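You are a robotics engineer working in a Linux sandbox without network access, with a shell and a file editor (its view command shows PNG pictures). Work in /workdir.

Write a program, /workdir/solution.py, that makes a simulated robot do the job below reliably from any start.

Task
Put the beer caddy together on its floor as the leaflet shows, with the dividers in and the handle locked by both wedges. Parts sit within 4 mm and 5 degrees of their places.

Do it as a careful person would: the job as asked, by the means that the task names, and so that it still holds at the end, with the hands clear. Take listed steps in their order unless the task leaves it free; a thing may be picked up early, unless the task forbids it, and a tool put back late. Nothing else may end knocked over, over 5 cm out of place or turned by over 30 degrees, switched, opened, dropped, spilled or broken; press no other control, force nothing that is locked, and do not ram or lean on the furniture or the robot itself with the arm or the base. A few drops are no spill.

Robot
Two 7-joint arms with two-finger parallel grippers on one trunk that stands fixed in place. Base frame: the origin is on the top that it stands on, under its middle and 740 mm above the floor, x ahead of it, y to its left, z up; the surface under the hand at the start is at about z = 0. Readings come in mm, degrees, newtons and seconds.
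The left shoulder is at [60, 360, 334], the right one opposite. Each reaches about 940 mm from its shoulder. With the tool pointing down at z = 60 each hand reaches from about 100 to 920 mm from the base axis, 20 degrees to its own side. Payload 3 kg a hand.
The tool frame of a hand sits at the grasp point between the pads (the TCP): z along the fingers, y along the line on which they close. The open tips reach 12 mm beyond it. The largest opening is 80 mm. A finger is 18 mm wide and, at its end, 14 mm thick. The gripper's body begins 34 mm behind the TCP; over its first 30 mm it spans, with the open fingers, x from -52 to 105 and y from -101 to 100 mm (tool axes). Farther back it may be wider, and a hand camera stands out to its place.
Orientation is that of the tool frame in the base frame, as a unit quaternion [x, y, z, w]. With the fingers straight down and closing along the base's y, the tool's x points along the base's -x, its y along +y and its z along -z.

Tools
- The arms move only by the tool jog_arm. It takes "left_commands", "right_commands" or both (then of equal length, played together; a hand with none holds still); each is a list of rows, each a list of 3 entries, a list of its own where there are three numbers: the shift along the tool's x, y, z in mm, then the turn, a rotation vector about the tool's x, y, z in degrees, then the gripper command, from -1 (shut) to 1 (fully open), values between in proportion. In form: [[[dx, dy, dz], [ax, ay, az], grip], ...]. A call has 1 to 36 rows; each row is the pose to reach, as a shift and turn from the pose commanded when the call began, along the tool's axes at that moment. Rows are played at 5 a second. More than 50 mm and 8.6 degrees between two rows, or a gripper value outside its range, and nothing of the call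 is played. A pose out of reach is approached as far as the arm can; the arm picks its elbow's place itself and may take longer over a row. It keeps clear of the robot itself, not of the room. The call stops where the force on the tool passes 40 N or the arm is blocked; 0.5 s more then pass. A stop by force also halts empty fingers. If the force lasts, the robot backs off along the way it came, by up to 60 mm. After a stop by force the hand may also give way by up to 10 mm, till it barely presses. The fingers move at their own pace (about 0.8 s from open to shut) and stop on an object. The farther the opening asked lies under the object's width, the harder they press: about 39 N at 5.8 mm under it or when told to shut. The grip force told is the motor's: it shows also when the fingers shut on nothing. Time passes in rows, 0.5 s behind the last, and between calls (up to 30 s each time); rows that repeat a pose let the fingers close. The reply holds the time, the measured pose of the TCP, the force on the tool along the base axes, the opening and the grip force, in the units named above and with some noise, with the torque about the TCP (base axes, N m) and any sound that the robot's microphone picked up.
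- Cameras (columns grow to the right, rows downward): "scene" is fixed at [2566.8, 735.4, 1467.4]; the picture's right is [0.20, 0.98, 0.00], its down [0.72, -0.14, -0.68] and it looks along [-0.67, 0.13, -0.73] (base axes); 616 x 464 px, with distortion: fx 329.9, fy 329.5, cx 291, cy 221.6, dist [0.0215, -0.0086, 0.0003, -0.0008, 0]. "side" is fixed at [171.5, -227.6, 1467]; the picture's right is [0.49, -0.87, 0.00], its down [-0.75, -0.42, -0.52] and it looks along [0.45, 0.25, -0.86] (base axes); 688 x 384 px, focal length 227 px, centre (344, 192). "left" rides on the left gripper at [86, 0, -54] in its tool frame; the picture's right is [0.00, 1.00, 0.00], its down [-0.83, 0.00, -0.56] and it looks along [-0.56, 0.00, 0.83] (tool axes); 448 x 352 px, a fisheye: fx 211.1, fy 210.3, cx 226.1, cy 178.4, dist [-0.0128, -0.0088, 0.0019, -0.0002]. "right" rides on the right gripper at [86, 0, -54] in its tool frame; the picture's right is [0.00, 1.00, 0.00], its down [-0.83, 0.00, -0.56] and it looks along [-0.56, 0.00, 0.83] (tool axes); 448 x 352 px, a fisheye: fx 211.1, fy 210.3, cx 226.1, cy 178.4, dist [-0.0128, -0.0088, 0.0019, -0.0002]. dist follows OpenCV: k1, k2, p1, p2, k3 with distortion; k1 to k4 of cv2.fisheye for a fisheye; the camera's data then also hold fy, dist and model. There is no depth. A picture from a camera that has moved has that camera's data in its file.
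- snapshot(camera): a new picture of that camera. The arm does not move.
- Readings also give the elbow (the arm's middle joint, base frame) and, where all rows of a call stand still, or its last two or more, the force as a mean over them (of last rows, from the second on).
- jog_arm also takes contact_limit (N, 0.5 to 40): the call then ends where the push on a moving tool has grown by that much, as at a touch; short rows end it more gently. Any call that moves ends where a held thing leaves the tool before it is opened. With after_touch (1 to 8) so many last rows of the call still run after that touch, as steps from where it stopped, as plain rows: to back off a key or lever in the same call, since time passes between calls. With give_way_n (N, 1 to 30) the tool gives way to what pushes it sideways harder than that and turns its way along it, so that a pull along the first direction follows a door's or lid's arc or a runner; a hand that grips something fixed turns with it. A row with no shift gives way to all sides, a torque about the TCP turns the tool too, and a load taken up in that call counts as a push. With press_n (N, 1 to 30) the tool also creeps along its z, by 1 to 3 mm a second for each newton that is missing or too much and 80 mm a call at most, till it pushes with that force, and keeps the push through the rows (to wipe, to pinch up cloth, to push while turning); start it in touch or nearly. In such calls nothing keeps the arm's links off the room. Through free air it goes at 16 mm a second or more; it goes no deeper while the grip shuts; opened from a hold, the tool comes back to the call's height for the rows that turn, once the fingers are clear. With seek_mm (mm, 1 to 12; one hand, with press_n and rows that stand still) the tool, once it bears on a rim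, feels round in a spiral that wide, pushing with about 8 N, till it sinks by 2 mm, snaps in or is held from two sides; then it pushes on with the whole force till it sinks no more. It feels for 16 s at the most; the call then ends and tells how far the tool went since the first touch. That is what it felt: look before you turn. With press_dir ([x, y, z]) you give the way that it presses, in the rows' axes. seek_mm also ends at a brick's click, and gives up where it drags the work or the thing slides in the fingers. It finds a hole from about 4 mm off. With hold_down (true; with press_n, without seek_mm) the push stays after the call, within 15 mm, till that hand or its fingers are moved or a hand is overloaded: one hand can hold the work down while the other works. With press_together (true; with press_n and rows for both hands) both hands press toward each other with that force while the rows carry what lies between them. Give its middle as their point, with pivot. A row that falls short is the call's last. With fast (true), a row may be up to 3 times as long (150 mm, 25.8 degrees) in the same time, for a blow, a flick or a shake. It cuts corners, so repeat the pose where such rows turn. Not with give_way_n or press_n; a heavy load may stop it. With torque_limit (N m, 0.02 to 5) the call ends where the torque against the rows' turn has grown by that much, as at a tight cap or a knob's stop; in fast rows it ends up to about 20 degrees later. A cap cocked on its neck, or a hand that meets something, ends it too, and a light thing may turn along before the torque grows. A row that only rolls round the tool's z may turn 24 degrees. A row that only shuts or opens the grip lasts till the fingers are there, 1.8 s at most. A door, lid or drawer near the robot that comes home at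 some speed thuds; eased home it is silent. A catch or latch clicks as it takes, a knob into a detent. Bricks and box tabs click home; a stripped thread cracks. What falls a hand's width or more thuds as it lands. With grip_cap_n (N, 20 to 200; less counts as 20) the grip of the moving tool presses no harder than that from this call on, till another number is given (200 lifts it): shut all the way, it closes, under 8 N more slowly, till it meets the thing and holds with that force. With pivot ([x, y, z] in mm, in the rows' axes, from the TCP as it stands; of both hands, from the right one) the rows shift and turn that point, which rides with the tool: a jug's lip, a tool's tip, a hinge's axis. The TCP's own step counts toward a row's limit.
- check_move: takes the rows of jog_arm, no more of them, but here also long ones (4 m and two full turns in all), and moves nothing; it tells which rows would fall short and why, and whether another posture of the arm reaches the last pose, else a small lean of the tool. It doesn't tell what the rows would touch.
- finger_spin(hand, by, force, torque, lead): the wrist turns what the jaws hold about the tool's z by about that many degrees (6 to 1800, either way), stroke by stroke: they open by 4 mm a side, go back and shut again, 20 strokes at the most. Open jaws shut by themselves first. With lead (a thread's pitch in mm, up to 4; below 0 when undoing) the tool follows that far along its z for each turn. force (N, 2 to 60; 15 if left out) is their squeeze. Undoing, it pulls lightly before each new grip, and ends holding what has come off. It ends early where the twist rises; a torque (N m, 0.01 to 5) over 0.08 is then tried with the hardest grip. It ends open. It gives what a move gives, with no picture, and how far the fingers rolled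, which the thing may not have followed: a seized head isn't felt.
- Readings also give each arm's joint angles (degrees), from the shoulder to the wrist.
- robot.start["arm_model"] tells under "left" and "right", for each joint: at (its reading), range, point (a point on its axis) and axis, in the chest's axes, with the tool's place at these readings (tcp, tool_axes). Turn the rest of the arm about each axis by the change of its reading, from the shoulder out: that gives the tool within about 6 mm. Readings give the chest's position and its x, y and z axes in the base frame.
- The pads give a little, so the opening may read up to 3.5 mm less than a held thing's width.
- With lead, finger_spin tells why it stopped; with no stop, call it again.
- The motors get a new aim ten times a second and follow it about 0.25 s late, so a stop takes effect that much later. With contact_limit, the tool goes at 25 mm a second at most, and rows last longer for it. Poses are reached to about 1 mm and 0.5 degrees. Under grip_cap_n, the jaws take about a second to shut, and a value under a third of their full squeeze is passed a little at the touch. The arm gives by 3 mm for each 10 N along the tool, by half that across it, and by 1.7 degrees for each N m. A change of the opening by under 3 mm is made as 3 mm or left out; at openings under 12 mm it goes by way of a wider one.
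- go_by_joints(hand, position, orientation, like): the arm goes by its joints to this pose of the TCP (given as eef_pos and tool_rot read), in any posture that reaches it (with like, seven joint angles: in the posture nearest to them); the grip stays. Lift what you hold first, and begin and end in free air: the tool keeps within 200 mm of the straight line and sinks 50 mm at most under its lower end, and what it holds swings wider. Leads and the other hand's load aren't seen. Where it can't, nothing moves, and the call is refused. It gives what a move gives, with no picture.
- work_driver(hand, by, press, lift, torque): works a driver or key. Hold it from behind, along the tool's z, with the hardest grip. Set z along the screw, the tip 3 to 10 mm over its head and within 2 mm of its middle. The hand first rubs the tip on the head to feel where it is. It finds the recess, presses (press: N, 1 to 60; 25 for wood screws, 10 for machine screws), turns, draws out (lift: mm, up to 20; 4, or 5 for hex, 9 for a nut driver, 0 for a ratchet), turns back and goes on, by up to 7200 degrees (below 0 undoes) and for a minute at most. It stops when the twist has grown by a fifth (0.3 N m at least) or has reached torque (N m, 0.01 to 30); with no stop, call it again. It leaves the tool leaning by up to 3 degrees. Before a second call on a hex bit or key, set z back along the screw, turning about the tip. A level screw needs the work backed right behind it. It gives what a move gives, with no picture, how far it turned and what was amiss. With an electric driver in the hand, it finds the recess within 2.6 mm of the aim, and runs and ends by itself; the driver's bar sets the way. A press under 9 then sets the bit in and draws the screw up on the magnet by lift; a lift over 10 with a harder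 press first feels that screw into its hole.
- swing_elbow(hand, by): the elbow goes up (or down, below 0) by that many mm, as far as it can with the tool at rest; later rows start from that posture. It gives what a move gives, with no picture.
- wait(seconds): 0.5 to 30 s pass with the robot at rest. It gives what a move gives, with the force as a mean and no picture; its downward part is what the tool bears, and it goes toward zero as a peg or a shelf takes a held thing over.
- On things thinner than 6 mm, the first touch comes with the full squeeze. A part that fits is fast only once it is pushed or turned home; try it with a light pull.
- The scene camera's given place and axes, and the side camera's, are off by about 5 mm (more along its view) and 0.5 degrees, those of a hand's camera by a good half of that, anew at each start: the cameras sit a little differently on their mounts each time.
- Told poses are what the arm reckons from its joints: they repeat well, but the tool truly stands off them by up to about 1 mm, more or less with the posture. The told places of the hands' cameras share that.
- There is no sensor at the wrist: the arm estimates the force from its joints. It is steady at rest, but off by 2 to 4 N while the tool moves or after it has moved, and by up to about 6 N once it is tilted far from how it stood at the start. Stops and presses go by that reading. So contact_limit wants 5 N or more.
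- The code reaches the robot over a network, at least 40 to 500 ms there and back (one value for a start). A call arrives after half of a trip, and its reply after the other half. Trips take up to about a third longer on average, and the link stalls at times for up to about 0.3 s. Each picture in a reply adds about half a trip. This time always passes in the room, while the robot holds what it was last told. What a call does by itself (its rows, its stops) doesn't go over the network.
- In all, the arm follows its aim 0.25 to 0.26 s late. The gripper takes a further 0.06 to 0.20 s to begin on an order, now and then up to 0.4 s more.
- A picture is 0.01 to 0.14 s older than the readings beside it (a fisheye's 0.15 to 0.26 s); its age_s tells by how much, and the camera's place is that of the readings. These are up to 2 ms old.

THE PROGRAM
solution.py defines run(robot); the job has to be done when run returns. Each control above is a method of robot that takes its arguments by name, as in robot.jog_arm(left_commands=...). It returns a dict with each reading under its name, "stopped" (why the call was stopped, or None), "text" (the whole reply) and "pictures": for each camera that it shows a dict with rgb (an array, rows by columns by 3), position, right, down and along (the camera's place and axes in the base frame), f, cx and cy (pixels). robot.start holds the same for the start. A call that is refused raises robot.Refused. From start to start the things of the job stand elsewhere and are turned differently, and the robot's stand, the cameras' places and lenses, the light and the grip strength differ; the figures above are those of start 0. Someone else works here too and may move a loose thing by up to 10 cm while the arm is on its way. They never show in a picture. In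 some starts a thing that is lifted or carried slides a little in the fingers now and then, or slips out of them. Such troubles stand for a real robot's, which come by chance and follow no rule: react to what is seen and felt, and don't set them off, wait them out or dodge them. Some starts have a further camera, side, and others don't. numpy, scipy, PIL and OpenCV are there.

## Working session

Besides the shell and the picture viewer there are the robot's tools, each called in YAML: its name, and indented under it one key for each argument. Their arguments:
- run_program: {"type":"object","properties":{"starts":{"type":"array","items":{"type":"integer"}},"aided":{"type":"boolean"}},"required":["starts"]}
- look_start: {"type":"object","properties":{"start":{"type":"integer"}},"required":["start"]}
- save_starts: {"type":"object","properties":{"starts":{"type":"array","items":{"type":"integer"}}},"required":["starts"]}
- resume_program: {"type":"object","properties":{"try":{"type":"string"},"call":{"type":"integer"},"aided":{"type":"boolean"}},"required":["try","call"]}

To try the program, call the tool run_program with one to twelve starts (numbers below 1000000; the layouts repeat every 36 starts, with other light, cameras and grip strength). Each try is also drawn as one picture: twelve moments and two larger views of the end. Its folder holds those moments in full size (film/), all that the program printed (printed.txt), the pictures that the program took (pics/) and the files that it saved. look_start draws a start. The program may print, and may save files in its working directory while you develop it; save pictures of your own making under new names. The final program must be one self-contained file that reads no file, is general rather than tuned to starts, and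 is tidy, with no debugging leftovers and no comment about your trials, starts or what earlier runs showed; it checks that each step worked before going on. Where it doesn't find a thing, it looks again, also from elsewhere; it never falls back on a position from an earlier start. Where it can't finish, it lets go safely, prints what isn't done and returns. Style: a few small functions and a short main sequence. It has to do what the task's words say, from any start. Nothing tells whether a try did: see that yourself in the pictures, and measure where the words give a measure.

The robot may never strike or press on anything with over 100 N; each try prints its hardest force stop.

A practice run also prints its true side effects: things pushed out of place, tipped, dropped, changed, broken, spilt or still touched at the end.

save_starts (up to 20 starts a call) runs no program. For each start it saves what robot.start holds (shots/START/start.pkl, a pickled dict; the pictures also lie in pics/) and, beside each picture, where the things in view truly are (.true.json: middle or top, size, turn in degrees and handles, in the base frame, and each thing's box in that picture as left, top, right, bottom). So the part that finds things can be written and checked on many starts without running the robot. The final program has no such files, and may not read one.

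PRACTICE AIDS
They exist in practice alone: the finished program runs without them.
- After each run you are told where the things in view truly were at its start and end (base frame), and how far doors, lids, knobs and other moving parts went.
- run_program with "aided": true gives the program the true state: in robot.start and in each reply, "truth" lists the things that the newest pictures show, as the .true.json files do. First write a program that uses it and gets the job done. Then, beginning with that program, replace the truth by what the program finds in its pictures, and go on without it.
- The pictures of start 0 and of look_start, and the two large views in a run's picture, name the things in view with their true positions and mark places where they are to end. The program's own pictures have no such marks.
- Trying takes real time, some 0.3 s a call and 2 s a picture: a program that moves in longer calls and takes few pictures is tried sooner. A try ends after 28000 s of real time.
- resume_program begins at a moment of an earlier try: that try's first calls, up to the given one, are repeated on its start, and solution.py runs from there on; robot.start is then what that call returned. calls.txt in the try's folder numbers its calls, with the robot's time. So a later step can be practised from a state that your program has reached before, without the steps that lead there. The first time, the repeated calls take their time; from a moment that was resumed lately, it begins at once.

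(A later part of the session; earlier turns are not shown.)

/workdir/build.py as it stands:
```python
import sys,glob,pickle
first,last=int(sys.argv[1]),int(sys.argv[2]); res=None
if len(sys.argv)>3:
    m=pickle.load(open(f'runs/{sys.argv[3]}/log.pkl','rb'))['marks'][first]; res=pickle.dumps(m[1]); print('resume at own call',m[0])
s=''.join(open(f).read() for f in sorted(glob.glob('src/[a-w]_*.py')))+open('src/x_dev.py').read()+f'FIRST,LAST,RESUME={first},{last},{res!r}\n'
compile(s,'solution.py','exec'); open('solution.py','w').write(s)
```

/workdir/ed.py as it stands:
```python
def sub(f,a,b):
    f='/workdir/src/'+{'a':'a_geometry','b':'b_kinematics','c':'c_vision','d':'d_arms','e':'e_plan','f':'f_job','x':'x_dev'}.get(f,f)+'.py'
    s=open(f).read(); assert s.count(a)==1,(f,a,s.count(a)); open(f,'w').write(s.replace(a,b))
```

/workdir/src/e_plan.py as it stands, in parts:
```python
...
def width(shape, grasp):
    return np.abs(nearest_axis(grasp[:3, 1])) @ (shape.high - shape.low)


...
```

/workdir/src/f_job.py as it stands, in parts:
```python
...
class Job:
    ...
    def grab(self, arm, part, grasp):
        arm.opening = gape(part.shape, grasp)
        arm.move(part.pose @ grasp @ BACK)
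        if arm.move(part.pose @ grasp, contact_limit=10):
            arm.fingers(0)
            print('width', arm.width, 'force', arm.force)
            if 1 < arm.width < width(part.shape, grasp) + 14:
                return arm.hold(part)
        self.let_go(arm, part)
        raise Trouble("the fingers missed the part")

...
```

```bash
cd /workdir && cat src/c_vision.py src/b_kinematics.py; cat f2.sh; cat dg.py
```

```text
# ---------------------------------------------------------------- pictures

DARK = (LONG, SHORT, WEDGE)


class Mount:
    """How a hand camera sits off its told place."""

    def __init__(self):
        self.pose = np.eye(4)


class View:
    """A fisheye picture, with the hands as they stood when it was taken."""
    STEP = 0.25

    def __init__(self, picture, mount, hands):
        axes = Rotation.from_matrix(np.array([picture[key] for key in ("right", "down", "along")]).T)
        self.pose, self.mount = rigid(axes.as_matrix(), picture["position"]), mount
        self.told = self.pose
        self.hands = [body for body in hands if body.distance(self.pose[:3, 3]) > 8]
        self.focal, self.centre = np.array([picture["f"], picture["fy"]]), np.array([picture["cx"], picture["cy"]])
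        self.bend = np.r_[1, picture["dist"]][::-1]
        self.image = (picture["rgb"].astype(np.float32) / 255) ** 2

    @property
    def camera(self):
        return self.pose @ self.mount.pose

    def project(self, points):
        local = (points - self.camera[:3, 3]) @ self.camera[:3, :3]
        off = np.hypot(local[..., :1], local[..., 1:2]) + 1e-9
        angle = np.minimum(np.arctan2(off, local[..., 2:]), 1.5)
        return self.centre + self.focal * local[..., :2] * (angle * np.polyval(self.bend, angle ** 2) / off)

    def shows(self, pixels):
        size = np.array(self.image.shape[1::-1])
        return ((pixels > 4) & (pixels < size - 5)).all(-1) & (norm(pixels - size / 2) < size[0] / 2 - 12)

    def sees(self, points, others):
        seen = self.shows(self.project(points))
        for body, margin in [(body, 1.5) for body in self.hands] + [(body, -0.2) for body in others]:
            seen[seen] = ~body.hides(self.camera[:3, 3], points[seen], margin)
        return seen

    def edges(self, body, scene):
        """The numbers of the body's edge points that are in sight."""
        shape, eye = body.shape, self.camera[:3, 3]
        points = placed(body.pose, shape.points)
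        sight = unit(eye - points)
        face, side = ((turned(body.pose, normals) * sight).sum(1) for normals in (shape.face, shape.side))
        pixels, across = self.crossings(points, turned(body.pose, shape.along))
        width = np.abs(((self.project(placed(body.pose, shape.points + shape.across)) - pixels) * across).sum(1))
        seen = (np.maximum(face, side) > 0) & ((np.minimum(face, side) < 0) | (width > 3) | (width == 0))
        seen &= (np.hypot(face, side) > 0.3) & above_rack(points)
        lifted = points + 0.6 * turned(body.pose, shape.face + shape.side)
        seen[seen] = self.sees(lifted[seen], {*scene, body})
        return np.flatnonzero(seen)

    def crossings(self, points, along):
        """The pixels of edge points, and the directions across the edges there."""
        pixels = self.project(points)
        return pixels, unit(self.project(points + 0.1 * along) - pixels)[..., ::-1] * (1, -1)

    def measure(self, body, index, reach):
        """Edge points, how moving them moves their pixels, how far off the picture's edges lie and how sharp they are."""
        points = placed(body.pose, body.shape.points[index])
        pixels, across = self.crossings(points, turned(body.pose, body.shape.along[index]))
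        steps = np.arange(-2 * reach - 2, 2 * reach + 2.01, self.STEP)
        line = pixels[:, None] + steps[:, None] * across[:, None]
        strips = [(line + k * across[:, None, ::-1] * (1, -1)).astype(np.float32) for k in (-1.5, -0.5, 0.5, 1.5)]
        profile = np.mean([cv2.remap(self.image, strip, None, cv2.INTER_LINEAR) for strip in strips], 0)
        slope = norm(gaussian_filter1d(profile, 0.6 / self.STEP, axis=1, order=1, mode="nearest")) / self.STEP
        level = np.sqrt(gaussian_filter1d(norm(profile), 1 / self.STEP, axis=1, mode="nearest") + 1e-3)
        sharp = slope / (2 * level * (level + 0.25))
        before, here, after = slope[:, :-2], slope[:, 1:-1], slope[:, 2:]
        merit = ((here > before) & (here >= after)) * sharp[:, 1:-1] / (1 + (steps[1:-1] / reach) ** 2) ** 2
        best = np.arange(len(points)), merit.argmax(1)
        fraction = (after - before)[best] / (2 * np.maximum((2 * here - before - after)[best], 1e-6))
        rates = np.stack([((self.project(points + 0.1 * axis) - pixels) * across).sum(1) for axis in np.eye(3)], 1) / 0.1
        return points, rates, steps[1:-1][best[1]] + fraction.clip(-1, 1) * self.STEP, sharp[:, 1:-1][best]

    @cached_property
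    def covered(self):
        """The pixels that show a hand or nothing."""
        mask = (~self.shows(np.mgrid[:self.image.shape[1], :self.image.shape[0]].T)).astype(np.uint8, order="C")
        for pixels in (self.project(body.skin) for body in self.hands):
            if self.shows(pixels).any():
                cv2.fillConvexPoly(mask, cv2.convexHull(pixels[self.shows(pixels)].astype(np.int32)), 1)
        return cv2.dilate(mask, np.ones((5, 5))) > 0

    @cached_property
    def off_wood(self):
        """Per pixel: the angle to the nearest colour of any wood, and of dark red wood."""
        red, green, blue = np.moveaxis(np.log(cv2.GaussianBlur(self.image, (0, 0), 0.8) + 0.004) / 2, -1, 0)
        grey = ~self.covered & (red - blue <= np.percentile((red - blue)[~self.covered], 15))
        ruddy, yellow = (tint - np.median(tint[grey]) for tint in (red - green, green - blue))
        warm = (ruddy + yellow > 0.2 - 0.1 * np.exp(2 * red)) & (ruddy > 0)
        masks = (warm | (red > -0.05), warm & (ruddy > 0.1 + 0.45 * yellow))
        return [cv2.distanceTransform(cv2.medianBlur(np.uint8(~mask), 3), cv2.DIST_L2, 3) / self.focal[0] for mask in masks]

    @cached_property
    def grain(self):
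        """Per pixel: how clear an edge runs there and its doubled direction, as a complex number."""
        colour = np.log(cv2.GaussianBlur(self.image, (0, 0), 0.8) + 0.02) / 2
        slope = np.gradient(colour, axis=1) + 1j * np.gradient(colour, axis=0)
        tensor = gaussian_filter((slope ** 2).mean(2), 1.2)
        return tensor / np.sqrt(np.abs(tensor) * (np.abs(tensor) + 0.07 ** 2) + 1e-12) * ~self.covered

    def at(self, layer, pixels):
        column, row = np.moveaxis(np.clip(pixels + 0.5, 0, np.array(layer.shape[1::-1]) - 1).astype(int), -1, 0)
        return layer[row, column]


def above_rack(points):
    """Which of a part's points are too high to be hidden by a rack on the table."""
    heights = points[:, 2]
    return (heights > min(heights.max() / 2, 33)) | (heights.min() > 10)


def thinned(items, count):
    return items[np.random.default_rng(0).permutation(len(items))[:count]]


def leverage(pose, points, rates):
    """How the pixels move with a shift and turn of the pose that carries the points."""
    return np.c_[rates @ pose[:3, :3], np.radians(np.cross(points - pose[:3, 3], rates)) @ pose[:3, :3]]


def fit(views, bodies, scene, loose, reaches=(3, 2, 1.5, 1, 1)):
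    """Shifts the loose bodies, views and mounts, each within its six spreads, till the outlines match the pictures."""
    sights = [(view, body, index) for view, body in product(views, bodies) if len(index := view.edges(body, scene))]
    first, spread = np.array([thing.pose for thing in loose]), np.concatenate(list(loose.values()))
    columns = {thing: slice(6 * k, 6 * k + 6) for k, thing in enumerate(loose)}
    for reach in reaches if sights else ():
        rows = []
        for view, body, index in sights:
            points, rates, offsets, sharp = view.measure(body, index, reach)
            block = np.zeros((len(index), len(spread)))
            for thing, pose, sign in ((body, body.pose, 1), (view, view.pose, -1), (view.mount, view.camera, -1)):
                if thing in loose:
                    block[:, columns[thing]] = sign * leverage(pose, points, rates)
            rows.append((block, offsets, np.clip(sharp / 0.12, 0, 1) ** 2 / 0.3))
        block, offsets, trust = (np.concatenate(part) for part in zip(*rows))
        moved, step = to_step(first, np.array([thing.pose for thing in loose])).ravel(), np.zeros(len(spread))
        for scale in (reach, 0.6 * reach, 0.4 * reach, 0.4 * reach):
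            weighted = block.T * trust / (1 + ((offsets - block @ step) / scale) ** 2) ** 1.5
            step = np.linalg.solve(weighted @ block + np.diag(spread ** -2.0), weighted @ offsets - moved / spread ** 2)
        for thing in loose:
            thing.pose = thing.pose @ from_step(step[columns[thing]])


def readings(body, views, scene):
    """What the views measure along the body's outline, in one array for each quantity."""
    found = [view.measure(body, index, 1) for view in views if len(index := view.edges(body, scene))]
    return [np.concatenate(part) for part in zip((np.zeros((0, 3)), np.zeros((0, 3)), [], []), *found)]


def support(body, views, scene):
    """The share of the body's outline that the pictures bear out."""
    _, _, offsets, sharp = readings(body, views, scene)
    return ((np.abs(offsets) < 0.8) & (sharp > 0.035)).sum() / (len(sharp) + 3 * len(views) + 1)


def lead(rival, body, views, scene):
    """By how much the pictures bear out a rival better than the body, along the edges where the two differ."""
    change, shares = rival.pose @ inv(body.pose) - np.eye(4), []
    for each in (rival, body):
        points, rates, offsets, sharp = readings(each, views, scene)
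        weights = np.minimum((placed(change, points) * rates).sum(1) ** 2, 1)
        shares.append(weights @ ((np.abs(offsets) < 0.6) * np.minimum(sharp / 0.07, 1) ** 2) / (weights.sum() + 8))
    return shares[0] - shares[1]


def settle_on(body, poses, views, scene):
    """Gives the body the pose of a row that the pictures bear out best, in doubt the first; edges count by how far they move."""
    change = poses[-1] @ inv(poses[0]) - np.eye(4)
    change /= norm(placed(change, body.skin)).max()
    scores = -0.25 * norm(placed(poses - poses[0], body.shape.skin)).max(1).clip(0, 10)
    for k, pose in enumerate(poses):
        points, rates, offsets, sharp = readings(Body(body.shape, pose), views, set(scene) - {body})
        scores[k] += (placed(change, points) * unit(rates)).sum(1) ** 2 @ (np.exp(-offsets ** 2) * np.minimum(sharp / 0.1, 1) - 0.2)
    body.pose = poses[scores.argmax()]


def likeness(shape, poses, views, index):
    """For many poses: how well the edge points of these numbers fall on edges of the pictures."""
    points = placed(poses, shape.points[index])
    total, count = np.zeros(len(poses)), np.full(len(poses), len(index) / 2)
    for view in views:
        face, side = ((turned(poses, normals[index]) * (view.camera[:3, 3] - points)).sum(2) > 0
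                      for normals in (shape.face, shape.side))
        pixels, across = view.crossings(points, turned(poses, shape.along[index]))
        seen = (face != side) & ~view.at(view.covered, pixels)
        total += (seen * (view.at(view.grain, pixels) * (across @ (1, -1j)) ** 2).real.clip(0) ** 2).sum(1)
        count += seen.sum(1)
    return total / count


class Search:
    """Looks for parts that rest on the table, so far along x and y from a centre."""
    CELL = 4

    def __init__(self, views, centre, reach):
        steps = [np.arange(-half - 180, half + 181, self.CELL) for half in reach]
        grid = np.stack(np.meshgrid(*steps, [0], indexing="ij"), -1)[:, :, 0]
        self.views, self.area, self.grid = views, (np.abs(grid[..., :2]) < reach).all(2), grid + (*centre[:2], 0)

    @cache
    def wood(self, level, dark):
        """For a layer of space: 1 where it looks like wood from all sides, -1 where it doesn't, 0 where unseen."""
        points, votes = self.grid + (0, 0, level * self.CELL), 0
        for view in self.views:
            pixels = view.project(points)
            near = [view.at(off, pixels) * norm(points - view.camera[:3, 3]) < self.CELL for off in view.off_wood]
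            votes += np.select([near[dark], near[0]], [1, -1.2], -3.5) * ~view.at(view.covered, pixels)
        return np.sign(votes).astype(np.int8)

    def places(self, shape, stance):
        """Poses at which the shape covers only wood colour, with other colours nearby."""
        core, found, dark = placed(stance, shape.core), [], shape in DARK
        core = thinned(core[above_rack(core)], 24)
        layer = self.wood(round(core[:, 2].min() / self.CELL), dark)
        near = [distance_transform_edt(layer != kind) * self.CELL < 20 + np.ptp(core[:, 0]) / 2 for kind in (1, -1)]
        spots = np.argwhere(self.area & near[0] & near[1])
        span = 180 if shape.alike(inv(stance) @ frame(rz=180) @ stance) else 360
        for yaw in np.arange(0, span, min(15, 300 // norm(core[:, :2]).max() + 1)):
            left, unseen = spots, np.zeros(len(spots))
            for i, j, level in np.round(placed(frame(rz=yaw), core) / self.CELL).astype(int):
                unseen += np.array([1, 0, 9])[self.wood(level, dark)[left[:, 0] + i, left[:, 1] + j]]
                left, unseen = left[unseen < 9], unseen[unseen < 9]
            found += list(frame(*self.grid[tuple(left.T)].T, rz=yaw) @ stance) if len(left) else []
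        return np.reshape(found, (-1, 4, 4))

    def find(self, shape, stances, scene, count):
        poses = ranked(shape, np.concatenate([self.places(shape, stance) for stance in stances]), self.views, 16)
        found = []
        while len(found) < count:
            for body in found[-1:] or scene:
                poses = poses[clear_of(body, shape, poses, 24 if shape is WEDGE else 8)]
            body = best_match(shape, poses[:600], self.views, scene + found, None, look_alikes(shape))
            if not body:
                break
            found.append(body)
        return found


def look_alikes(shape):
    """Changes of a resting part's pose that are easily overlooked."""
    return [FLIP, *frame(y=(4, -4)), *(frame(z=(4, -4)) if shape is SLAT else ())]


def resting(body):
    """How far a thing on the table may be off a pose that is nearly right."""
    if body.shape in (LEAFLET, PANEL) or body.fallen:
        return 5, 5, 3, 2, 1, 4
    return 5, 5, 0.2 if body.shape in DARK else 1, 0.05, 0.05, 4


def clear_of(body, shape, poses, margin):
    """At which poses the shape does not share its room with the body."""
    return (body.distance(placed(poses, thinned(shape.core, 16))) < margin).sum(1) < 3


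def ranked(shape, poses, views, count):
    """The poses, the likeliest first, judged by so many edge points."""
    if not len(poses):
        return poses
    index = thinned(np.flatnonzero(above_rack(placed(poses[0], shape.points))), count)
    scores = [likeness(shape, some, views, index) for some in np.array_split(poses, len(poses) // 1000 + 1)]
    return poses[np.argsort(-np.concatenate(scores))]


def best_match(shape, poses, views, scene, spread, changes=(), least=0.5):
    """The body that the pictures bear out best, fitted from the likeliest poses and with those changes, or None."""
    def attempt(pose, reaches):
        body = Body(shape, pose)
        fit(views, [body], scene, {body: resting(body) if spread is None else spread}, reaches)
        shares[body] = support(body, views, scene) * all(clear_of(other, shape, body.pose[None], 0) for other in scene)

    poses, shares = ranked(shape, poses, views, 80), {None: least}
    while len(poses) and len(shares) < 6 and max(shares.values()) < 0.8:
        attempt(poses[0], (3, 2, 1.5, 1))
        poses = poses[Body(shape, poses[0]).distance(placed(poses, thinned(shape.skin, 40))).max(1) > 7]
    if body := max(shares, key=shares.get):
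        for change in changes:
            attempt(body.pose @ change, (1.5, 1, 1))
    print(np.sort(list(shares.values())[1:])[::-1][:3].round(2).tolist(), end=' ')
    return max(shares, key=shares.get)

# ---------------------------------------------------------------- kinematics

class Chain:
    """One arm's joints, from the model that the robot tells."""

    def __init__(self, start, side):
        model = start["arm_model"][side]
        chest = rigid(np.array(start["chest axes"]).T, start["chest position"])
        self.at = np.array(model["at"])
        self.low, self.high = np.array(model["range"]).T
        self.points = placed(chest, np.array(model["point"]))
        self.axes = unit(turned(chest, np.array(model["axis"])))
        axes = Rotation.from_matrix(np.array(model["tool_axes"]).T).as_matrix()
        self.tool = chest @ rigid(axes, model["tcp"])
        self.shoulder, self.mirror = self.points[0], np.sign(self.axes[0, 2])
        self.low[3] = STRETCHED

    def forward(self, joints):
        """Tool poses, joint points and joint axes for rows of joint angles."""
        pose, points, axes = np.tile(np.eye(4), (len(joints), 1, 1)), [], []
        for point, axis, change in zip(self.points, self.axes, (joints - self.at).T):
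            points.append(pose[:, :3, :3] @ point + pose[:, :3, 3])
            axes.append(pose[:, :3, :3] @ axis)
            turn = Rotation.from_rotvec(change[:, None] * axis, degrees=True).as_matrix()
            pose = pose @ rigid(turn, point - turn @ point)
        return pose @ self.tool, np.stack(points, 1), np.stack(axes, 1)

    def solve(self, tools, seeds, spare=5):
        """Joint angles near the seeds that give the tool poses, and where that worked."""
        joints = np.array(np.broadcast_to(seeds, (len(tools), 7)), float)
        open_rows = np.arange(len(tools))
        for _ in range(40):
            tool, points, axes = self.forward(joints[open_rows])
            turn = Rotation.from_matrix(tools[open_rows, :3, :3] @ tool[:, :3, :3].transpose(0, 2, 1)).as_rotvec()
            error = np.c_[(tools[open_rows, :3, 3] - tool[:, :3, 3]) / 300, turn]
            rates = np.concatenate([np.cross(axes, tool[:, None, :3, 3] - points) / 300, axes], 2)
            rates *= np.where(self.spare(joints[open_rows]) > spare + 0.01, 1, 0.2)[..., None]
            gain = np.linalg.solve(rates.transpose(0, 2, 1) @ rates + 5e-4 * np.eye(6), error[..., None])
            step = np.degrees(rates @ gain)[..., 0]
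            step *= np.minimum(1, 25 / (np.abs(step).max(1, keepdims=True) + 1e-9))
            joints[open_rows] = np.clip(joints[open_rows] + step, self.low + spare, self.high - spare)
            open_rows = open_rows[norm(error) > 1e-3]
            if not len(open_rows):
                break
        return joints, ~np.isin(np.arange(len(tools)), open_rows)

    def spare(self, joints):
        return np.minimum(joints - self.low, self.high - joints)

    def postures(self, tools, swings=(0,)):
        """Elbow-up postures for the tool poses: the poses' numbers and the joint angles."""
        wrist = tools[:, :3, 3] - 207 * tools[:, :3, 2] - self.shoulder
        heading = np.degrees(np.arctan2(wrist[:, 1], wrist[:, 0]))
        index, swing, roll = np.reshape(np.meshgrid(np.arange(len(tools)), swings, (-140, 40)), (3, -1))
        seeds = np.tile([0.0, 15, 0, 100, 0, 70, 0], (len(index), 1))
        seeds[:, 0], seeds[:, 2], seeds[:, 6] = self.mirror * (heading[index] + swing), -self.mirror * swing, roll
        joints, solved = self.solve(tools[index], seeds)
        return index[solved], joints[solved]

    def strain(self, joints):
        """How awkward postures are: near the joints' ends, with a twisted arm or with a low elbow."""
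        return norm(np.c_[(1 - self.spare(joints) / 30).clip(0), joints[:, [2, 4]] / 120, (np.abs(joints[:, 1]) - 68).clip(0) / 6]) ** 2

    def balls(self, joints):
        """Centres and radii of balls that cover the arm from the shoulder to the hand."""
        tool, points, axes = self.forward(joints)
        elbow, wrist, bulge = points[:, 3], points[:, 5], self.mirror * axes[:, 5]
        back = axes[:, 4] * np.sign(((elbow - wrist) * axes[:, 4]).sum(1, keepdims=True))
        balls = [(wrist + a * back + b * bulge, r) for a, b, r in FOREARM]
        balls += [(elbow + b * axes[:, 3], 62) for b in (-45, 45)]
        balls += [(self.shoulder + b * axes[:, 1], 60) for b in (-70, 0, 70)]
        balls += [(self.shoulder + k * (points[:, 2] - self.shoulder), 68) for k in (0.3, 0.6, 0.9)]
        balls += [(tool[:, :3] @ (*centre, 1), r) for *centre, r in FLANGE]
        return np.stack([centre for centre, _ in balls], 1), np.array([r for _, r in balls])

    def distance(self, postures, points, radii=0):
        """For each row of points or balls: its least distance from this arm in any of the postures."""
        centres, sizes = self.balls(postures)
        distances = cdist(points.reshape(-1, 3), centres.reshape(-1, 3)) - np.tile(sizes, len(postures))
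        return (distances.min(1).reshape(points.shape[:2]) - radii).min(1)


STRETCHED = 30
FOREARM = [(0, -14, 52), (0, 20, 52), (0, 52, 53), (0, 80, 57), (45, 70, 54), (90, 58, 52), (140, 40, 54),
           (190, 15, 56), (250, 0, 58), (320, 0, 58), (384, 0, 58)]
FLANGE = [(0, 0, -h, 46) for h in (128, 155, 185, 215, 250)] + [(0, y, -124, 27) for y in (-68, 68)]

SWEEP = np.array([12, 12, 10, 8, 5, 6, 3])
#!/bin/bash
(timeout 560 python t_fake.py $1 > tmp/fa.txt 2>&1 &  timeout 560 python t_fake.py $2 > tmp/fb.txt 2>&1; wait); cat tmp/fa.txt tmp/fb.txt | sed 's/\.\([] ]\)/\1/g; s/  */ /g' | cut -c1-200
import sys,glob,re
for d in sorted(glob.glob('/workdir/runs/'+sys.argv[1])):
    out=[]; 
    for l in open(d+'/printed.txt'):
        l=re.sub(r'head pan, tilt: \[.*?\] ?','',l)
        if re.fullmatch(r'\s+#\d+\s*',l): continue
        if m:=re.match(r'== step (\S+) .*call (\d+)',l): out.append(f'[{m[1]}@{m[2]}]')
        elif 'TROUBLE' in l or 'CRASH' in l or 'Stopped b' in l: out.append('!!'+l.split('TROUBLE')[-1].strip()[:40])
        elif l.startswith('REFUSED'): out.append('R')
        elif m:=re.match(r'\s+#(\d+) (.*)',l): out.append('#'+m[1]+('t' if 'force on the tool changed' in l and 'heard' not in l else ' '+m[2][:70]))
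        elif m:=re.search(r'lag (\S+) sway \[(.*?)\]',l):
            if float(m[1])>=3.2 or max([abs(float(x)) for x in m[2].split()]+[0])>=8: out.append(f'lag{m[1]}'+(f'sw{[round(float(x)) for x in m[2].split()]}' if max([abs(float(x)) for x in m[2].split()]+[0])>=8 else ''))
        elif m:=re.search(r'in hand (\S+) \[(.*?)\]',l):
            v=[float(x) for x in m[2].split()]
            if max(map(abs,v))>4 or float(m[1])<.42: out.append(f'hand{m[1]}{[round(x) for x in v]}'.replace(' ',''))
        elif m:=re.search(r'placed \[(.*?)\] (\S+)',l):
            v=[float(x) for x in m[1].split()]
            if max(map(abs,v))>2.5 or float(m[2])<.45: out.append(f'placed{m[2]}{[round(x) for x in v]}'.replace(' ',''))
        elif l.startswith(('pressed','centre','slid')): out.append(re.sub(' +',' ',l.strip()))
    print(d.split('/')[-1],re.sub(r'(\[\S+@\d+\] )+(?=\[\S+@)','',' '.join(out)).replace('R R','RR').replace('R R','RR'))
```

```bash
cd /workdir && python - <<'E'
from ed import sub
sub('f', "width(part.shape, grasp) + 14:", "width(part.shape, grasp) + 20:")
E
python build.py 0 14 && ./f2.sh 3 18
```

```text
===== 3
-1 handle pick [583 8] l c4.2 u20 lean[-0 0] cam[1 0] | eye 300 az-70 sl55 | put l c0.4 u-20 lean[ 0 -0] cam[ 1 -0] | 7s robot 30
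0 end panel pick [ 850 -300] r c0.9 u8 lean[-10 -0] cam[-1 0] | eye 288 az115 sl50 | put r c0.4 u8 lean[ -0 -10] cam[-0 -1] | 2s robot 61
1 end panel pick [ 270 -300] l c0.7 u8 lean[-0 -0] cam[-1 0] | noroute eye 360 az-35 sl65 | put l c0.3 u8 lean[-0 0] cam[-0 1] | 10s robot 93
2 slat pick [ 338 -110] r c3.9 u0 lean[ 0 16] cam[ 0 -1] | eye 336 az70 sl58 | put r c1.5 u-0 lean[16 -0] cam[-1 0] | 23s robot 135
3 slat pick [ 376 -110] r c4.9 u-64 lean[0 8] cam[ 0 -1] | eye 240 az102 sl54 | eye 336 az-90 sl58 | put l c0.7 u-29 lean[0 0] cam[ 1 -0] | 18s robot 192
4 slat pick [ 744 -110] l c5.3 u-64 lean[-0 8] cam[-0 1] | eye 240 az-102 sl54 | eye 336 az90 sl58 | put r c0.9 u0 lean[16 0] cam[-1 -0] | 12s robot 246
5 slat pick [265 -93] r c8.0 u-95 lean[-0 25] cam[ 0 -1] | eye 240 az20 sl92 | eye 336 az-90 sl58 | put l c0.9 u-0 lean[-16 0] cam[1 0] | 8s robot 305
6 slat pick [ 782 -110] l c8.5 u-64 lean[-7 25] cam[0 1] | eye 240 az-168 sl121 | noroute 
 room [26.61 25.32] 128 [[ 74 -15 1 157 -94 101 90]
 [ -8 33 12 105 84 135 14]] [[ 359 -88 380]
 [ 537 -137 404]] other [ 475 -125 490]

 TROUBLE there is no clear way for the right arm ['<lambda>', 'place', 'carry', 'hand_over', 'trav', 'travel']
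10s robot 328
7 slat pick [ 820 -110] r c8.1 u95 lean[ 0 -35] cam[-0 1] | eye 240 az21 sl93 | eye 336 az-90 sl58 | put l c0.4 u0 lean[ 8 -0] cam[-1 -0] | 8s robot 388
8 long divider pick [ 225 -120] l c5.8 u0 lean[ -0 -12] cam[-0 1] | eye 270 az-90 sl60 | put l c2.5 u0 lean[12 0] cam[-1 -0] | 30s robot 424
9 short divider pick [ 875 -130] r c6.7 u55 lean[-11 -28] cam[ 0 -1] | eye 280 az130 sl50 | put r c0.8 u-55 lean[ -0 -28] cam[-0 -1] | 10s robot 462
10 short divider pick [ 921 -130] r c18.8 u55 lean[-27 -34] cam[-0 1] | eye 240 az38 sl70 | eye 280 az-50 sl50 | put l c0.6 u-55 lean[-0 20] cam[-0 1] | 8s robot 520
11 handle pick [550 29] l c8.9 u-129 lean[-0 0] cam[1 0] | eye 240 az-40 sl65 | put l c2.0 u-129 lean[0 0] cam[1 0] | eye 200 az-100 sl65 | 6s robot 563
12 wedgeeye 190 az125 sl55 | eye 190 az-55 sl55 | pick [ 389 -285] l c1.0 u0 lean[-0 -8] cam[0 1] | eye 285 az-120 sl65 | put l c0.3 u-0 lean[-0 -8] cam[0 1] | 7s robot 608
13 wedgeeye 190 az125 sl55 | eye 190 az-55 sl55 | pick [ 730 -285] r c1.8 u0 lean[-0 -8] cam[0 1] | eye 285 az80 sl65 | put r c0.5 u0 lean[ 0 -8] cam[-0 1] | 2s robot 658
===== 18
-1 handle pick [ 553 -117] r c4.2 u20 lean[0 0] cam[ 1 -0] | eye 300 az70 sl55 | put r c0.4 u-20 lean[ 0 -0] cam[ 1 -0] | 7s robot 31
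0 end panel pick [ 850 -400] r c0.9 u8 lean[-10 -0] cam[-1 0] | eye 240 az135 sl65 | put r c0.4 u8 lean[ -0 -10] cam[-0 -1] | 2s robot 62
1 end panel pick [ 270 -400] r c1.8 u8 lean[20 -0] cam[-1 0] | eye 288 az65 sl50 | put r c0.5 u8 lean[ 0 -20] cam[-0 1] | 1s robot 94
2 slat pick [ 338 -210] r c4.2 u0 lean[ 0 16] cam[ 0 -1] | eye 336 az70 sl58 | put r c1.4 u-0 lean[16 -0] cam[-1 0] | 21s robot 138
3 slat pick [ 376 -210] r c5.0 u-64 lean[ 0 16] cam[ 0 -1] | eye 240 az135 sl88 | eye 336 az-90 sl58 | put l c0.6 u-29 lean[0 0] cam[ 1 -0] | 15s robot 199
4 slat pick [ 744 -210] r c7.0 u-64 lean[-0 -0] cam[-0 1] | eye 336 az70 sl58 | put r c1.7 u-64 lean[ 0 -0] cam[ 1 -0] | 15s robot 248
5 slat pick [ 782 -210] r c5.7 u-64 lean[ 0 16] cam[ 0 -1] | eye 240 az20 sl91 | eye 336 az-90 sl58 | put l c0.9 u0 lean[-16 -0] cam[ 1 -0] | 10s robot 311
6 slat pick [ 271 -195] l c8.4 u-95 lean[-1 16] cam[-0 1] | eye 240 az-135 sl88 | eye 336 az70 sl58 | put r c0.9 u0 lean[16 0] cam[-1 -0] | 9s robot 370
7 slat pick [ 820 -210] r c8.0 u-64 lean[-8 16] cam[-0 -1] | eye 240 az135 sl88 | eye 336 az-90 sl58 | put l c0.4 u0 lean[8 0] cam[-1 0] | 8s robot 431
8 long divider pick [ 225 -220] l c10.0 u-52 lean[ 0 -8] cam[ 0 -1] | eye 270 az-90 sl60 | put l c4.8 u-52 lean[ 8 -0] cam[1 0] | 22s robot 473
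9 short divider pick [ 875 -230] r c4.9 u55 lean[ -6 -20] cam[ 0 -1] | eye 280 az110 sl50 | put r c0.6 u-55 lean[ -0 -20] cam[-0 -1] | 8s robot 512
10 short divider pick [ 921 -230] r c16.1 u55 lean[-23 -34] cam[ 0 -1] | eye 240 az38 sl70 | eye 280 az-50 sl50 | put l c0.6 u-55 lean[-0 20] cam[-0 1] | 7s robot 566
11 handle pick [550 -71] l c9.1 u105 lean[-0 -0] cam[-1 0] | eye 300 az-100 sl65 | put l c2.6 u-105 lean[ 0 -0] cam[ 1 -0] | eye 240 az-120 sl65 | 7s robot 607
12 wedgeeye 190 az125 sl55 | eye 190 az-55 sl55 | pick [ 730 -385] r c1.6 u0 lean[ -0 -12] cam[0 1] | eye 228 az120 sl80 | put r c0.4 u0 lean[ 0 12] cam[-0 -1] | 4s robot 660
13 wedgeeye 228 az125 sl70 | eye 190 az-55 sl55 | pick [ 390 -385] r c1.8 u0 lean[-0 -4] cam[0 1] | eye 228 az80 sl80 | put r c0.3 u0 lean[-0 4] cam[ 0 -1] | 4s robot 709
```

run_program:
  starts: [31,32,33,34,35,23]

```text
start 31: the program ran to its end; ended at 1340 s after 763 calls; force stops 0; side effects: none; picture: runs/021_start31/film.png
truly, at the start (base frame, mm): end panel middle [850.0, -300.0, 145.0], turned 90.0 degrees; side slat middle [820.0, -110.0, 23.0], turned -90.0 degrees; side slat middle [782.0, -110.0, 23.0], turned -90.0 degrees; side slat middle [744.0, -110.0, 23.0], turned -90.0 degrees; short divider middle [875.0, -130.0, 49.0], turned -90.0 degrees; walnut wedge middle [730.0, -285.0, 36.0], turned 0.0 degrees; end panel middle [270.0, -300.0, 145.0], turned 90.0 degrees; side slat middle [376.0, -110.0, 23.0], turned -90.0 degrees; side slat middle [338.0, -110.0, 23.0], turned -90.0 degrees; side slat middle [300.0, -110.0, 23.0], turned -90.0 degrees; short divider middle [921.0, -130.0, 49.0], turned -90.0 degrees; walnut wedge middle [390.0, -285.0, 36.0], turned -180.0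 degrees; long divider middle [225.0, -120.0, 52.0], turned -90.0 degrees; handle bar middle [560.0, -15.0, 9.0], turned 170.0 degrees; caddy leaflet middle [560.0, -441.0, 133.0], turned 180.0 degrees; caddy floor middle [560.0, -165.0, 9.0], turned 180.0 degrees
truly, at the end (base frame, mm): end panel middle [668.0, -165.0, 143.0], turned 180.0 degrees; side slat middle [561.0, -93.0, 75.0], turned 180.0 degrees; side slat middle [561.0, -237.0, 113.0], turned 0.0 degrees; side slat middle [561.0, -236.0, 75.0], turned 0.0 degrees; short divider middle [594.0, -165.0, 63.0], turned -90.0 degrees; walnut wedge middle [686.0, -165.0, 262.0], turned 0.0 degrees; end panel middle [452.0, -165.0, 143.0], turned 0.0 degrees; side slat middle [561.0, -94.0, 37.0], turned 180.0 degrees; side slat middle [561.0, -237.0, 37.0], turned 180.0 degrees; side slat middle [561.0, -94.0, 113.0], turned 180.0 degrees; short divider middle [525.0, -165.0, 63.0], turned -90.0 degrees; walnut wedge middle [434.0, -164.0, 262.0], turned 180.0 degrees; long divider middle [560.0, -165.0, 60.0], turned 0.0 degrees; handle bar middle [561.0, -165.0, 252.0], turned 180.0 degrees
 hand 0.81 [ 0.2  0.1 -0.2  0.0  0.0 -0.0] 0.01
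stop [ 2.0  0.0 22.0] nudge [0.0 0.0 0.0] True [ 0.8  0.9 -1.6] lag 0.2 sway [0.6 0.0] off [ 0.5  0.0  0.2 -0.0 -0.1 -0.1]
placed [ 0.8 -0.0  0.0 -0.1 -2.8  0.2] 0.67 [0.6 0.0]
  #749 stopped in row 14 (right hand): the force on the tool changed by as much as was asked; the commanded pose now lies on the row's line, as far along as the tool got
pressed [1.0 0.0 0.5] 0.9
centre 0.7 [1.1 0.0]
cpu 323 
-----------------------------------------------------------------------------------------------------------------------------------------------------------------------------------------------------------------------------------------------------------------------------------------------------------------------------------------------------------------------------------------------------------------------------------------------------------------------------------------------------------------------------------------------------------------------------------------------------------------------------------------------------------------------------------------------------------------------------------------------------------------------------------------------------------------------------------------------------------------------------------------------------------------------------------------------------------------------------------------------------------------------------------------------------------------------------------------------------------------------------------------------------------------------------------------------------------------------------------------------------------------------------------------------------------------------------------------------------------------------------------------------------------------------------------------------------------------------------------------------------------------------------------------------------------------------------------------------------------------------------------------------------------------------------------------------------------------------------------------------------------------------------------------------------------------------------------------------------------------------------------------------------------------------------------------------------------------------------------------------------------------------------------------------------------------------------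---------------------------------------------------

start 32: the program ran to its end; ended at 1549 s after 814 calls; force stops 0; side effects: none; picture: runs/021_start32/film.png
truly, at the start (base frame, mm): end panel middle [850.0, -300.0, 145.0], turned 90.0 degrees; side slat middle [820.0, -110.0, 23.0], turned -90.0 degrees; side slat middle [782.0, -110.0, 23.0], turned -90.0 degrees; side slat middle [744.0, -110.0, 23.0], turned -90.0 degrees; short divider middle [875.0, -130.0, 49.0], turned -90.0 degrees; walnut wedge middle [730.0, -285.0, 36.0], turned 0.0 degrees; end panel middle [270.0, -300.0, 145.0], turned 90.0 degrees; side slat middle [376.0, -110.0, 23.0], turned -90.0 degrees; side slat middle [338.0, -110.0, 23.0], turned -90.0 degrees; side slat middle [300.0, -110.0, 23.0], turned -90.0 degrees; short divider middle [921.0, -130.0, 49.0], turned -90.0 degrees; walnut wedge middle [389.0, -285.0, 36.0], turned 180.0 degrees; long divider middle [225.0, -120.0, 52.0], turned -90.0 degrees; handle bar middle [564.0, -16.0, 9.0], turned 167.0 degrees; caddy leaflet middle [504.0, -439.0, 133.0], turned 178.0 degrees; caddy floor middle [560.0, -165.0, 9.0], turned 180.0 degrees
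truly, at the end (base frame, mm): end panel middle [668.0, -165.0, 143.0], turned 180.0 degrees; side slat middle [559.0, -93.0, 75.0], turned 180.0 degrees; side slat middle [560.0, -236.0, 113.0], turned 0.0 degrees; side slat middle [559.0, -236.0, 75.0], turned 180.0 degrees; short divider middle [595.0, -165.0, 63.0], turned -90.0 degrees; walnut wedge middle [685.0, -164.0, 262.0], turned 0.0 degrees; end panel middle [452.0, -165.0, 143.0], turned 0.0 degrees; side slat middle [560.0, -93.0, 37.0], turned 180.0 degrees; side slat middle [559.0, -236.0, 37.0], turned 180.0 degrees; side slat middle [560.0, -93.0, 113.0], turned 180.0 degrees; short divider middle [526.0, -165.0, 63.0], turned -90.0 degrees; walnut wedge middle [433.0, -165.0, 262.0], turned 180.0 degrees; long divider middle [560.0, -165.0, 60.0], turned 180.0 degrees; handle bar middle [559.0, -165.0, 252.0], turned -180.0 degrees
7 [-0.1  0.2  0.2 -0.1 -0.0 -0.0] -0.0
stop [ 2.0  0.0 22.0] nudge [0.0 0.0 0.0] True [-1.2  1.0  1.5] lag 0.7 sway [1.1 0.0] off [ 0.4 -0.2  0.7 -0.2 -0.0 -0.2]
placed [ 0.8 -0.1  0.3 -0.2 -2.1 -0.1] 0.75 [-0.6  0.0]
  #800 stopped in row 14 (right hand): the force on the tool changed by as much as was asked; the commanded pose now lies on the row's line, as far along as the tool got
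pressed [-0.2  0.2  3.7] -0.4
centre -0.7 [-0.6  0.0]
cpu 360 
--------------------------------------------------------------------------------------------------------------------------------------------------------------------------------------------------------------------------------------------------------------------------------------------------------------------------------------------------------------------------------------------------------------------------------------------------------------------------------------------------------------------------------------------------------------------------------------------------------------------------------------------------------------------------------------------------------------------------------------------------------------------------------------------------------------------------------------------------------------------------------------------------------------------------------------------------------------------------------------------------------------------------------------------------------------------------------------------------------------------------------------------------------------------------------------------------------------------------------------------------------------------------------------------------------------------------------------------------------------------------------------------------------------------------------------------------------------------------------------------------------------------------------------------------------------------------------------------------------------------------------------------------------------------------------------------------------------------------------------------------------------------------------------------------------------------------------------------------------------------------------------------------------------------------------------------------------------------------------------------------------------------------------------------------------------------------------------------------------------------------------

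start 33: the program ran to its end; ended at 1509 s after 796 calls; force stops 0; side effects: none; picture: runs/021_start33/film.png
truly, at the start (base frame, mm): end panel middle [850.0, -300.0, 145.0], turned 90.0 degrees; side slat middle [820.0, -110.0, 23.0], turned -90.0 degrees; side slat middle [782.0, -110.0, 23.0], turned -90.0 degrees; side slat middle [744.0, -110.0, 23.0], turned -90.0 degrees; short divider middle [875.0, -130.0, 49.0], turned -90.0 degrees; walnut wedge middle [730.0, -285.0, 36.0], turned 0.0 degrees; end panel middle [270.0, -300.0, 145.0], turned 90.0 degrees; side slat middle [376.0, -110.0, 23.0], turned -90.0 degrees; side slat middle [338.0, -110.0, 23.0], turned -90.0 degrees; side slat middle [300.0, -110.0, 23.0], turned -90.0 degrees; short divider middle [921.0, -130.0, 49.0], turned -90.0 degrees; walnut wedge middle [390.0, -285.0, 36.0], turned -180.0 degrees; long divider middle [225.0, -120.0, 52.0], turned -90.0 degrees; handle bar middle [562.0, -14.0, 9.0], turned 165.0 degrees; caddy leaflet middle [466.0, -418.0, 133.0], turned 180.0 degrees; caddy floor middle [560.0, -165.0, 9.0], turned 180.0 degrees
truly, at the end (base frame, mm): end panel middle [669.0, -165.0, 143.0], turned -180.0 degrees; side slat middle [561.0, -94.0, 75.0], turned 0.0 degrees; side slat middle [561.0, -237.0, 113.0], turned 180.0 degrees; side slat middle [561.0, -237.0, 75.0], turned -180.0 degrees; short divider middle [594.0, -166.0, 63.0], turned -90.0 degrees; walnut wedge middle [687.0, -164.0, 263.0], turned 0.0 degrees; end panel middle [452.0, -165.0, 143.0], turned 0.0 degrees; side slat middle [560.0, -93.0, 37.0], turned -180.0 degrees; side slat middle [560.0, -237.0, 37.0], turned 180.0 degrees; side slat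 middle [561.0, -94.0, 113.0], turned 0.0 degrees; short divider middle [526.0, -165.0, 63.0], turned -90.0 degrees; walnut wedge middle [435.0, -165.0, 262.0], turned 180.0 degrees; long divider middle [560.0, -165.0, 60.0], turned 0.0 degrees; handle bar middle [561.0, -165.0, 252.0], turned -180.0 degrees
d 0.6 [-0.4 -0.1  0.2  0.0  0.0  0.0] -0.0
stop [ 2.0  0.0 22.0] nudge [0.0 0.0 0.0] True [ 0.3 -0.4  0.8] lag 0.3 sway [ 1.7 -1.7] off [-0.5 -0.4  0.2  0.0  0.1  0.2]
placed [ 0.9  0.7  3.3 -1.5  0.1  0.0] 0.66 [ 1.7 -1.1]
  #782 stopped in row 14 (right hand): the force on the tool changed by as much as was asked; the commanded pose now lies on the row's line, as far along as the tool got
pressed [0.1 0.3 1.1] -0.2
centre 0.7 [1.1 1.1]
cpu 333 
-------------------------------------------------------------------------------------------------------------------------------------------------------------------------------------------------------------------------------------------------------------------------------------------------------------------------------------------------------------------------------------------------------------------------------------------------------------------------------------------------------------------------------------------------------------------------------------------------------------------------------------------------------------------------------------------------------------------------------------------------------------------------------------------------------------------------------------------------------------------------------------------------------------------------------------------------------------------------------------------------------------------------------------------------------------------------------------------------------------------------------------------------------------------------------------------------------------------------------------------------------------------------------------------------------------------------------------------------------------------------------------------------------------------------------------------------------------------------------------------------------------------------------------------------------------------------------------------------------------------------------------------------------------------------------------------------------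-------------------------------------------------------------------------------------------------------------------------------------------------------------------------------------------------------------------------------------------------------------------------------------------------------------------------------------------------------------------------------------------------------------------------

start 34: the program ran to its end; ended at 1403 s after 815 calls; force stops 0; side effects: none; picture: runs/021_start34/film.png
truly, at the start (base frame, mm): end panel middle [850.0, -300.0, 145.0], turned 90.0 degrees; side slat middle [820.0, -110.0, 23.0], turned -90.0 degrees; side slat middle [782.0, -110.0, 23.0], turned -90.0 degrees; side slat middle [744.0, -110.0, 23.0], turned -90.0 degrees; short divider middle [875.0, -130.0, 49.0], turned -90.0 degrees; walnut wedge middle [730.0, -285.0, 36.0], turned 0.0 degrees; end panel middle [270.0, -300.0, 145.0], turned 90.0 degrees; side slat middle [376.0, -110.0, 23.0], turned -90.0 degrees; side slat middle [338.0, -110.0, 23.0], turned -90.0 degrees; side slat middle [303.0, -149.0, 19.0], turned -93.0 degrees; short divider middle [921.0, -130.0, 49.0], turned -90.0 degrees; walnut wedge middle [390.0, -285.0, 36.0], turned -180.0 degrees; long divider middle [225.0, -120.0, 52.0], turned -90.0 degrees; handle bar middle [572.0, -30.0, 9.0], turned 170.0 degrees; caddy leaflet middle [554.0, -442.0, 133.0], turned 178.0 degrees; caddy floor middle [560.0, -165.0, 9.0], turned 180.0 degrees
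truly, at the end (base frame, mm): end panel middle [668.0, -165.0, 143.0], turned 180.0 degrees; side slat middle [561.0, -94.0, 75.0], turned 180.0 degrees; side slat middle [561.0, -236.0, 113.0], turned 0.0 degrees; side slat middle [561.0, -236.0, 75.0], turned 0.0 degrees; short divider middle [595.0, -165.0, 63.0], turned -90.0 degrees; walnut wedge middle [686.0, -165.0, 262.0], turned 0.0 degrees; end panel middle [452.0, -165.0, 143.0], turned 0.0 degrees; side slat middle [561.0, -93.0, 37.0], turned 180.0 degrees; side slat middle [561.0, -236.0, 37.0], turned 180.0 degrees; side slat middle [561.0, -93.0, 113.0], turned 180.0 degrees; short divider middle [527.0, -166.0, 63.0], turned -90.0 degrees; walnut wedge middle [434.0, -165.0, 262.0], turned 180.0 degrees; long divider middle [561.0, -165.0, 60.0], turned 0.0 degrees; handle bar middle [560.0, -165.0, 252.0], turned 180.0 degrees
.64 [ 0.3  0.1  0.1 -0.0 -0.0 -0.0] -0.0
stop [ 2.0  0.0 22.0] nudge [0.0 0.0 0.0] True [-2.0 -1.5  0.2] lag 0.2 sway [0.6 0.6] off [ 0.4 -0.4  0.1 -0.1  0.3 -0.1]
placed [ 0.6  0.1  0.3 -0.1 -2.4 -0.0] 0.72 [0.0 0.0]
  #801 stopped in row 14 (right hand): the force on the tool changed by as much as was asked; the commanded pose now lies on the row's line, as far along as the tool got
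pressed [ 0.0 -2.1  1.3] -0.4
centre -0.0 [-0.6  1.1]
cpu 335 
--------------------------------------------------------------------------------------------------------------------------------------------------------------------------------------------------------------------------------------------------------------------------------------------------------------------------------------------------------------------------------------------------------------------------------------------------------------------------------------------------------------------------------------------------------------------------------------------------------------------------------------------------------------------------------------------------------------------------------------------------------------------------------------------------------------------------------------------------------------------------------------------------------------------------------------------------------------------------------------------------------------------------------------------------------------------------------------------------------------------------------------------------------------------------------------------------------------------------------------------------------------------------------------------------------------------------------------------------------------------------------------------------------------------------------------------------------------------------------------------------------------------------------------------------------------------------------------------------------------------------------------------------------------------------------------------------------------------------------------------------------------------------------------------------------------------------------------------------------------------------------------------------------------------------------------------------------------------------------------------------------------------------------------------------------------------------------------------------------------------------------

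start 35: the program ran to its end; ended at 888 s after 478 calls; force stops 0; side effects: none; picture: runs/021_start35/film.png
truly, at the start (base frame, mm): end panel middle [850.0, -300.0, 145.0], turned 90.0 degrees; side slat middle [820.0, -110.0, 23.0], turned -90.0 degrees; side slat middle [782.0, -110.0, 23.0], turned -90.0 degrees; side slat middle [744.0, -110.0, 23.0], turned -90.0 degrees; short divider middle [875.0, -130.0, 49.0], turned -90.0 degrees; walnut wedge middle [730.0, -285.0, 36.0], turned 0.0 degrees; end panel middle [270.0, -300.0, 145.0], turned 90.0 degrees; side slat middle [376.0, -110.0, 23.0], turned -90.0 degrees; side slat middle [338.0, -110.0, 23.0], turned -90.0 degrees; side slat middle [283.0, -75.0, 19.0], turned -80.0 degrees; short divider middle [921.0, -130.0, 49.0], turned -90.0 degrees; walnut wedge middle [390.0, -285.0, 36.0], turned -180.0 degrees; long divider middle [225.0, -120.0, 52.0], turned -90.0 degrees; handle bar middle [567.0, -37.0, 9.0], turned 174.0 degrees; caddy leaflet middle [594.0, -430.0, 133.0], turned -179.0 degrees; caddy floor middle [560.0, -165.0, 9.0], turned 180.0 degrees
truly, at the end (base frame, mm): end panel middle [668.0, -165.0, 143.0], turned 180.0 degrees; side slat middle [820.0, -110.0, 23.0], turned -90.0 degrees; side slat middle [782.0, -110.0, 23.0], turned -90.0 degrees; side slat middle [559.0, -236.0, 75.0], turned -180.0 degrees; short divider middle [875.0, -130.0, 49.0], turned -90.0 degrees; walnut wedge middle [730.0, -285.0, 36.0], turned 0.0 degrees; end panel middle [452.0, -165.0, 143.0], turned 0.0 degrees; side slat middle [560.0, -93.0, 37.0], turned 180.0 degrees; side slat middle [560.0, -236.0, 37.0], turned 180.0 degrees; side slat middle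 [283.0, -75.0, 19.0], turned -80.0 degrees; short divider middle [921.0, -130.0, 49.0], turned -90.0 degrees; walnut wedge middle [390.0, -285.0, 36.0], turned -180.0 degrees; long divider middle [225.0, -120.0, 52.0], turned -90.0 degrees; handle bar middle [550.0, 29.0, 9.0], turned -180.0 degrees
5.8] 0.76
[0.67, 0.67, 0.58] pick right [282.8 -75.5  20.4] moved [ 0.0 -1.2 -0.1  0.0 -0.0 -0.2]
  #468 stopped in row 4 (right hand): the force on the tool changed by as much as was asked; the commanded pose now lies on the row's line, as far along as the tool got
TROUBLE the fingers missed the part
Stopped because the fingers missed the part. Not done: slat, slat, slat, long divider, short divider, short divider, handle, wedge, wedge.
cpu 176 
---------------------------------------------------------------------------------------------------------------------------------------------------------------------------------------------------------------------------------------------------------------------------------------------------------------------------------------------------------------------------------------------------------------------------------------------------------------------------------------------------------------------------------------------------------------------------------------------------------------------------------------------------------------------------------------------------------------------------------------------------------------------------------------------------------------------------------------------------------------------------------------------------------------------------------------------------------------------------------------------------------------------------------------------------------------------------------------------------------------------------------------------------------------------------------------------------------------------------------------------------------------------------------------------------------------------------------------------------------------------------------------------------------------------------------------------------------------------------------------------------------------------------------------------------------------------------------------------------------------------------------------------------------------------------------------------------------------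-----------------------------------------------------------------------------------------------------------------------------------------------------------------------------------------------------------------------------------------------------------------------------------------------------------------------------------------------------------------------------------------------------------------

start 23: the program ran to its end; ended at 1861 s after 845 calls; force stops 0; side effects: none; picture: runs/021_start23/film.png
truly, at the start (base frame, mm): end panel middle [850.0, -300.0, 145.0], turned 90.0 degrees; side slat middle [820.0, -110.0, 23.0], turned -90.0 degrees; side slat middle [782.0, -110.0, 23.0], turned -90.0 degrees; side slat middle [744.0, -110.0, 23.0], turned -90.0 degrees; short divider middle [875.0, -130.0, 49.0], turned -90.0 degrees; walnut wedge middle [730.0, -285.0, 36.0], turned 0.0 degrees; end panel middle [270.0, -300.0, 145.0], turned 90.0 degrees; side slat middle [376.0, -110.0, 23.0], turned -90.0 degrees; side slat middle [338.0, -110.0, 23.0], turned -90.0 degrees; side slat middle [300.0, -110.0, 23.0], turned -90.0 degrees; short divider middle [921.0, -130.0, 49.0], turned -90.0 degrees; walnut wedge middle [390.0, -285.0, 36.0], turned -180.0 degrees; long divider middle [225.0, -120.0, 52.0], turned -90.0 degrees; handle bar middle [556.0, -11.0, 9.0], turned 7.0 degrees; caddy leaflet middle [541.0, -448.0, 133.0], turned -180.0 degrees; caddy floor middle [560.0, -165.0, 9.0], turned 180.0 degrees
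truly, at the end (base frame, mm): end panel middle [668.0, -165.0, 143.0], turned 180.0 degrees; side slat middle [561.0, -94.0, 113.0], turned 0.0 degrees; side slat middle [561.0, -94.0, 75.0], turned 180.0 degrees; side slat middle [560.0, -237.0, 75.0], turned 0.0 degrees; short divider middle [594.0, -166.0, 63.0], turned -90.0 degrees; end panel middle [452.0, -165.0, 143.0], turned 0.0 degrees; side slat middle [560.0, -93.0, 37.0], turned 180.0 degrees; side slat middle [560.0, -237.0, 37.0], turned 180.0 degrees; side slat middle [560.0, -237.0, 113.0], turned 0.0 degrees; short divider middle [940.0, -173.0, 21.0], turned -116.0 degrees; long divider middle [559.0, -165.0, 60.0], turned 0.0 degrees; handle bar middle [550.0, 29.0, 9.0], turned 180.0 degrees
13, 0.13] TROUBLE no short divider is in sight
again [ 732.9 -283.9   35.9] 0.46
again [ 388.8 -289.6   36.0] 0.32
[0.16, 0.16, 0.09] [0.6, 0.57, 0.54] [0.16, 0.15, 0.15] TROUBLE no short divider is in sight
again [ 734.2 -284.5   35.9] 0.4
again [ 389.6 -284.7   35.7] 0.61
[0.12, 0.09, 0.09] [0.14, 0.12, 0.1] TROUBLE no short divider is in sight
Stopped because no short divider is in sight. Not done: short divider, handle, wedge, wedge.
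cpu 436 
--------------------------------------------------------------------------------------------------------------------------------------------------------------------------------------------------------------------------------------------------------------------------------------------------------------------------------------------------------------------------------------------------------------------------------------------------------------------------------------------------------------------------------------------------------------------------------------------------------------------------------------------------------------------------------------------------------------------------------------------------------------------------------------------------------------------------------------------------------------------------------------------------------------------------------------------------------------------------------------------------------------------------------------------------------------------------------------------------------------------------------------------------------------------------------------------------------------------------------------------------------------------------------------------------------------------------------------------------------------------------------------------------------------------------------------------------------------------------------------------------------------------------------------------------------------------------------------------------------------------------------------------------------------------------------------------------------------------------------------------------------------------------------------------------------------------------------------------------------------------------------------------------------------------------------------------------------------------------------------------------------------------------------------------------------------------------------------------------------------------------------
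```

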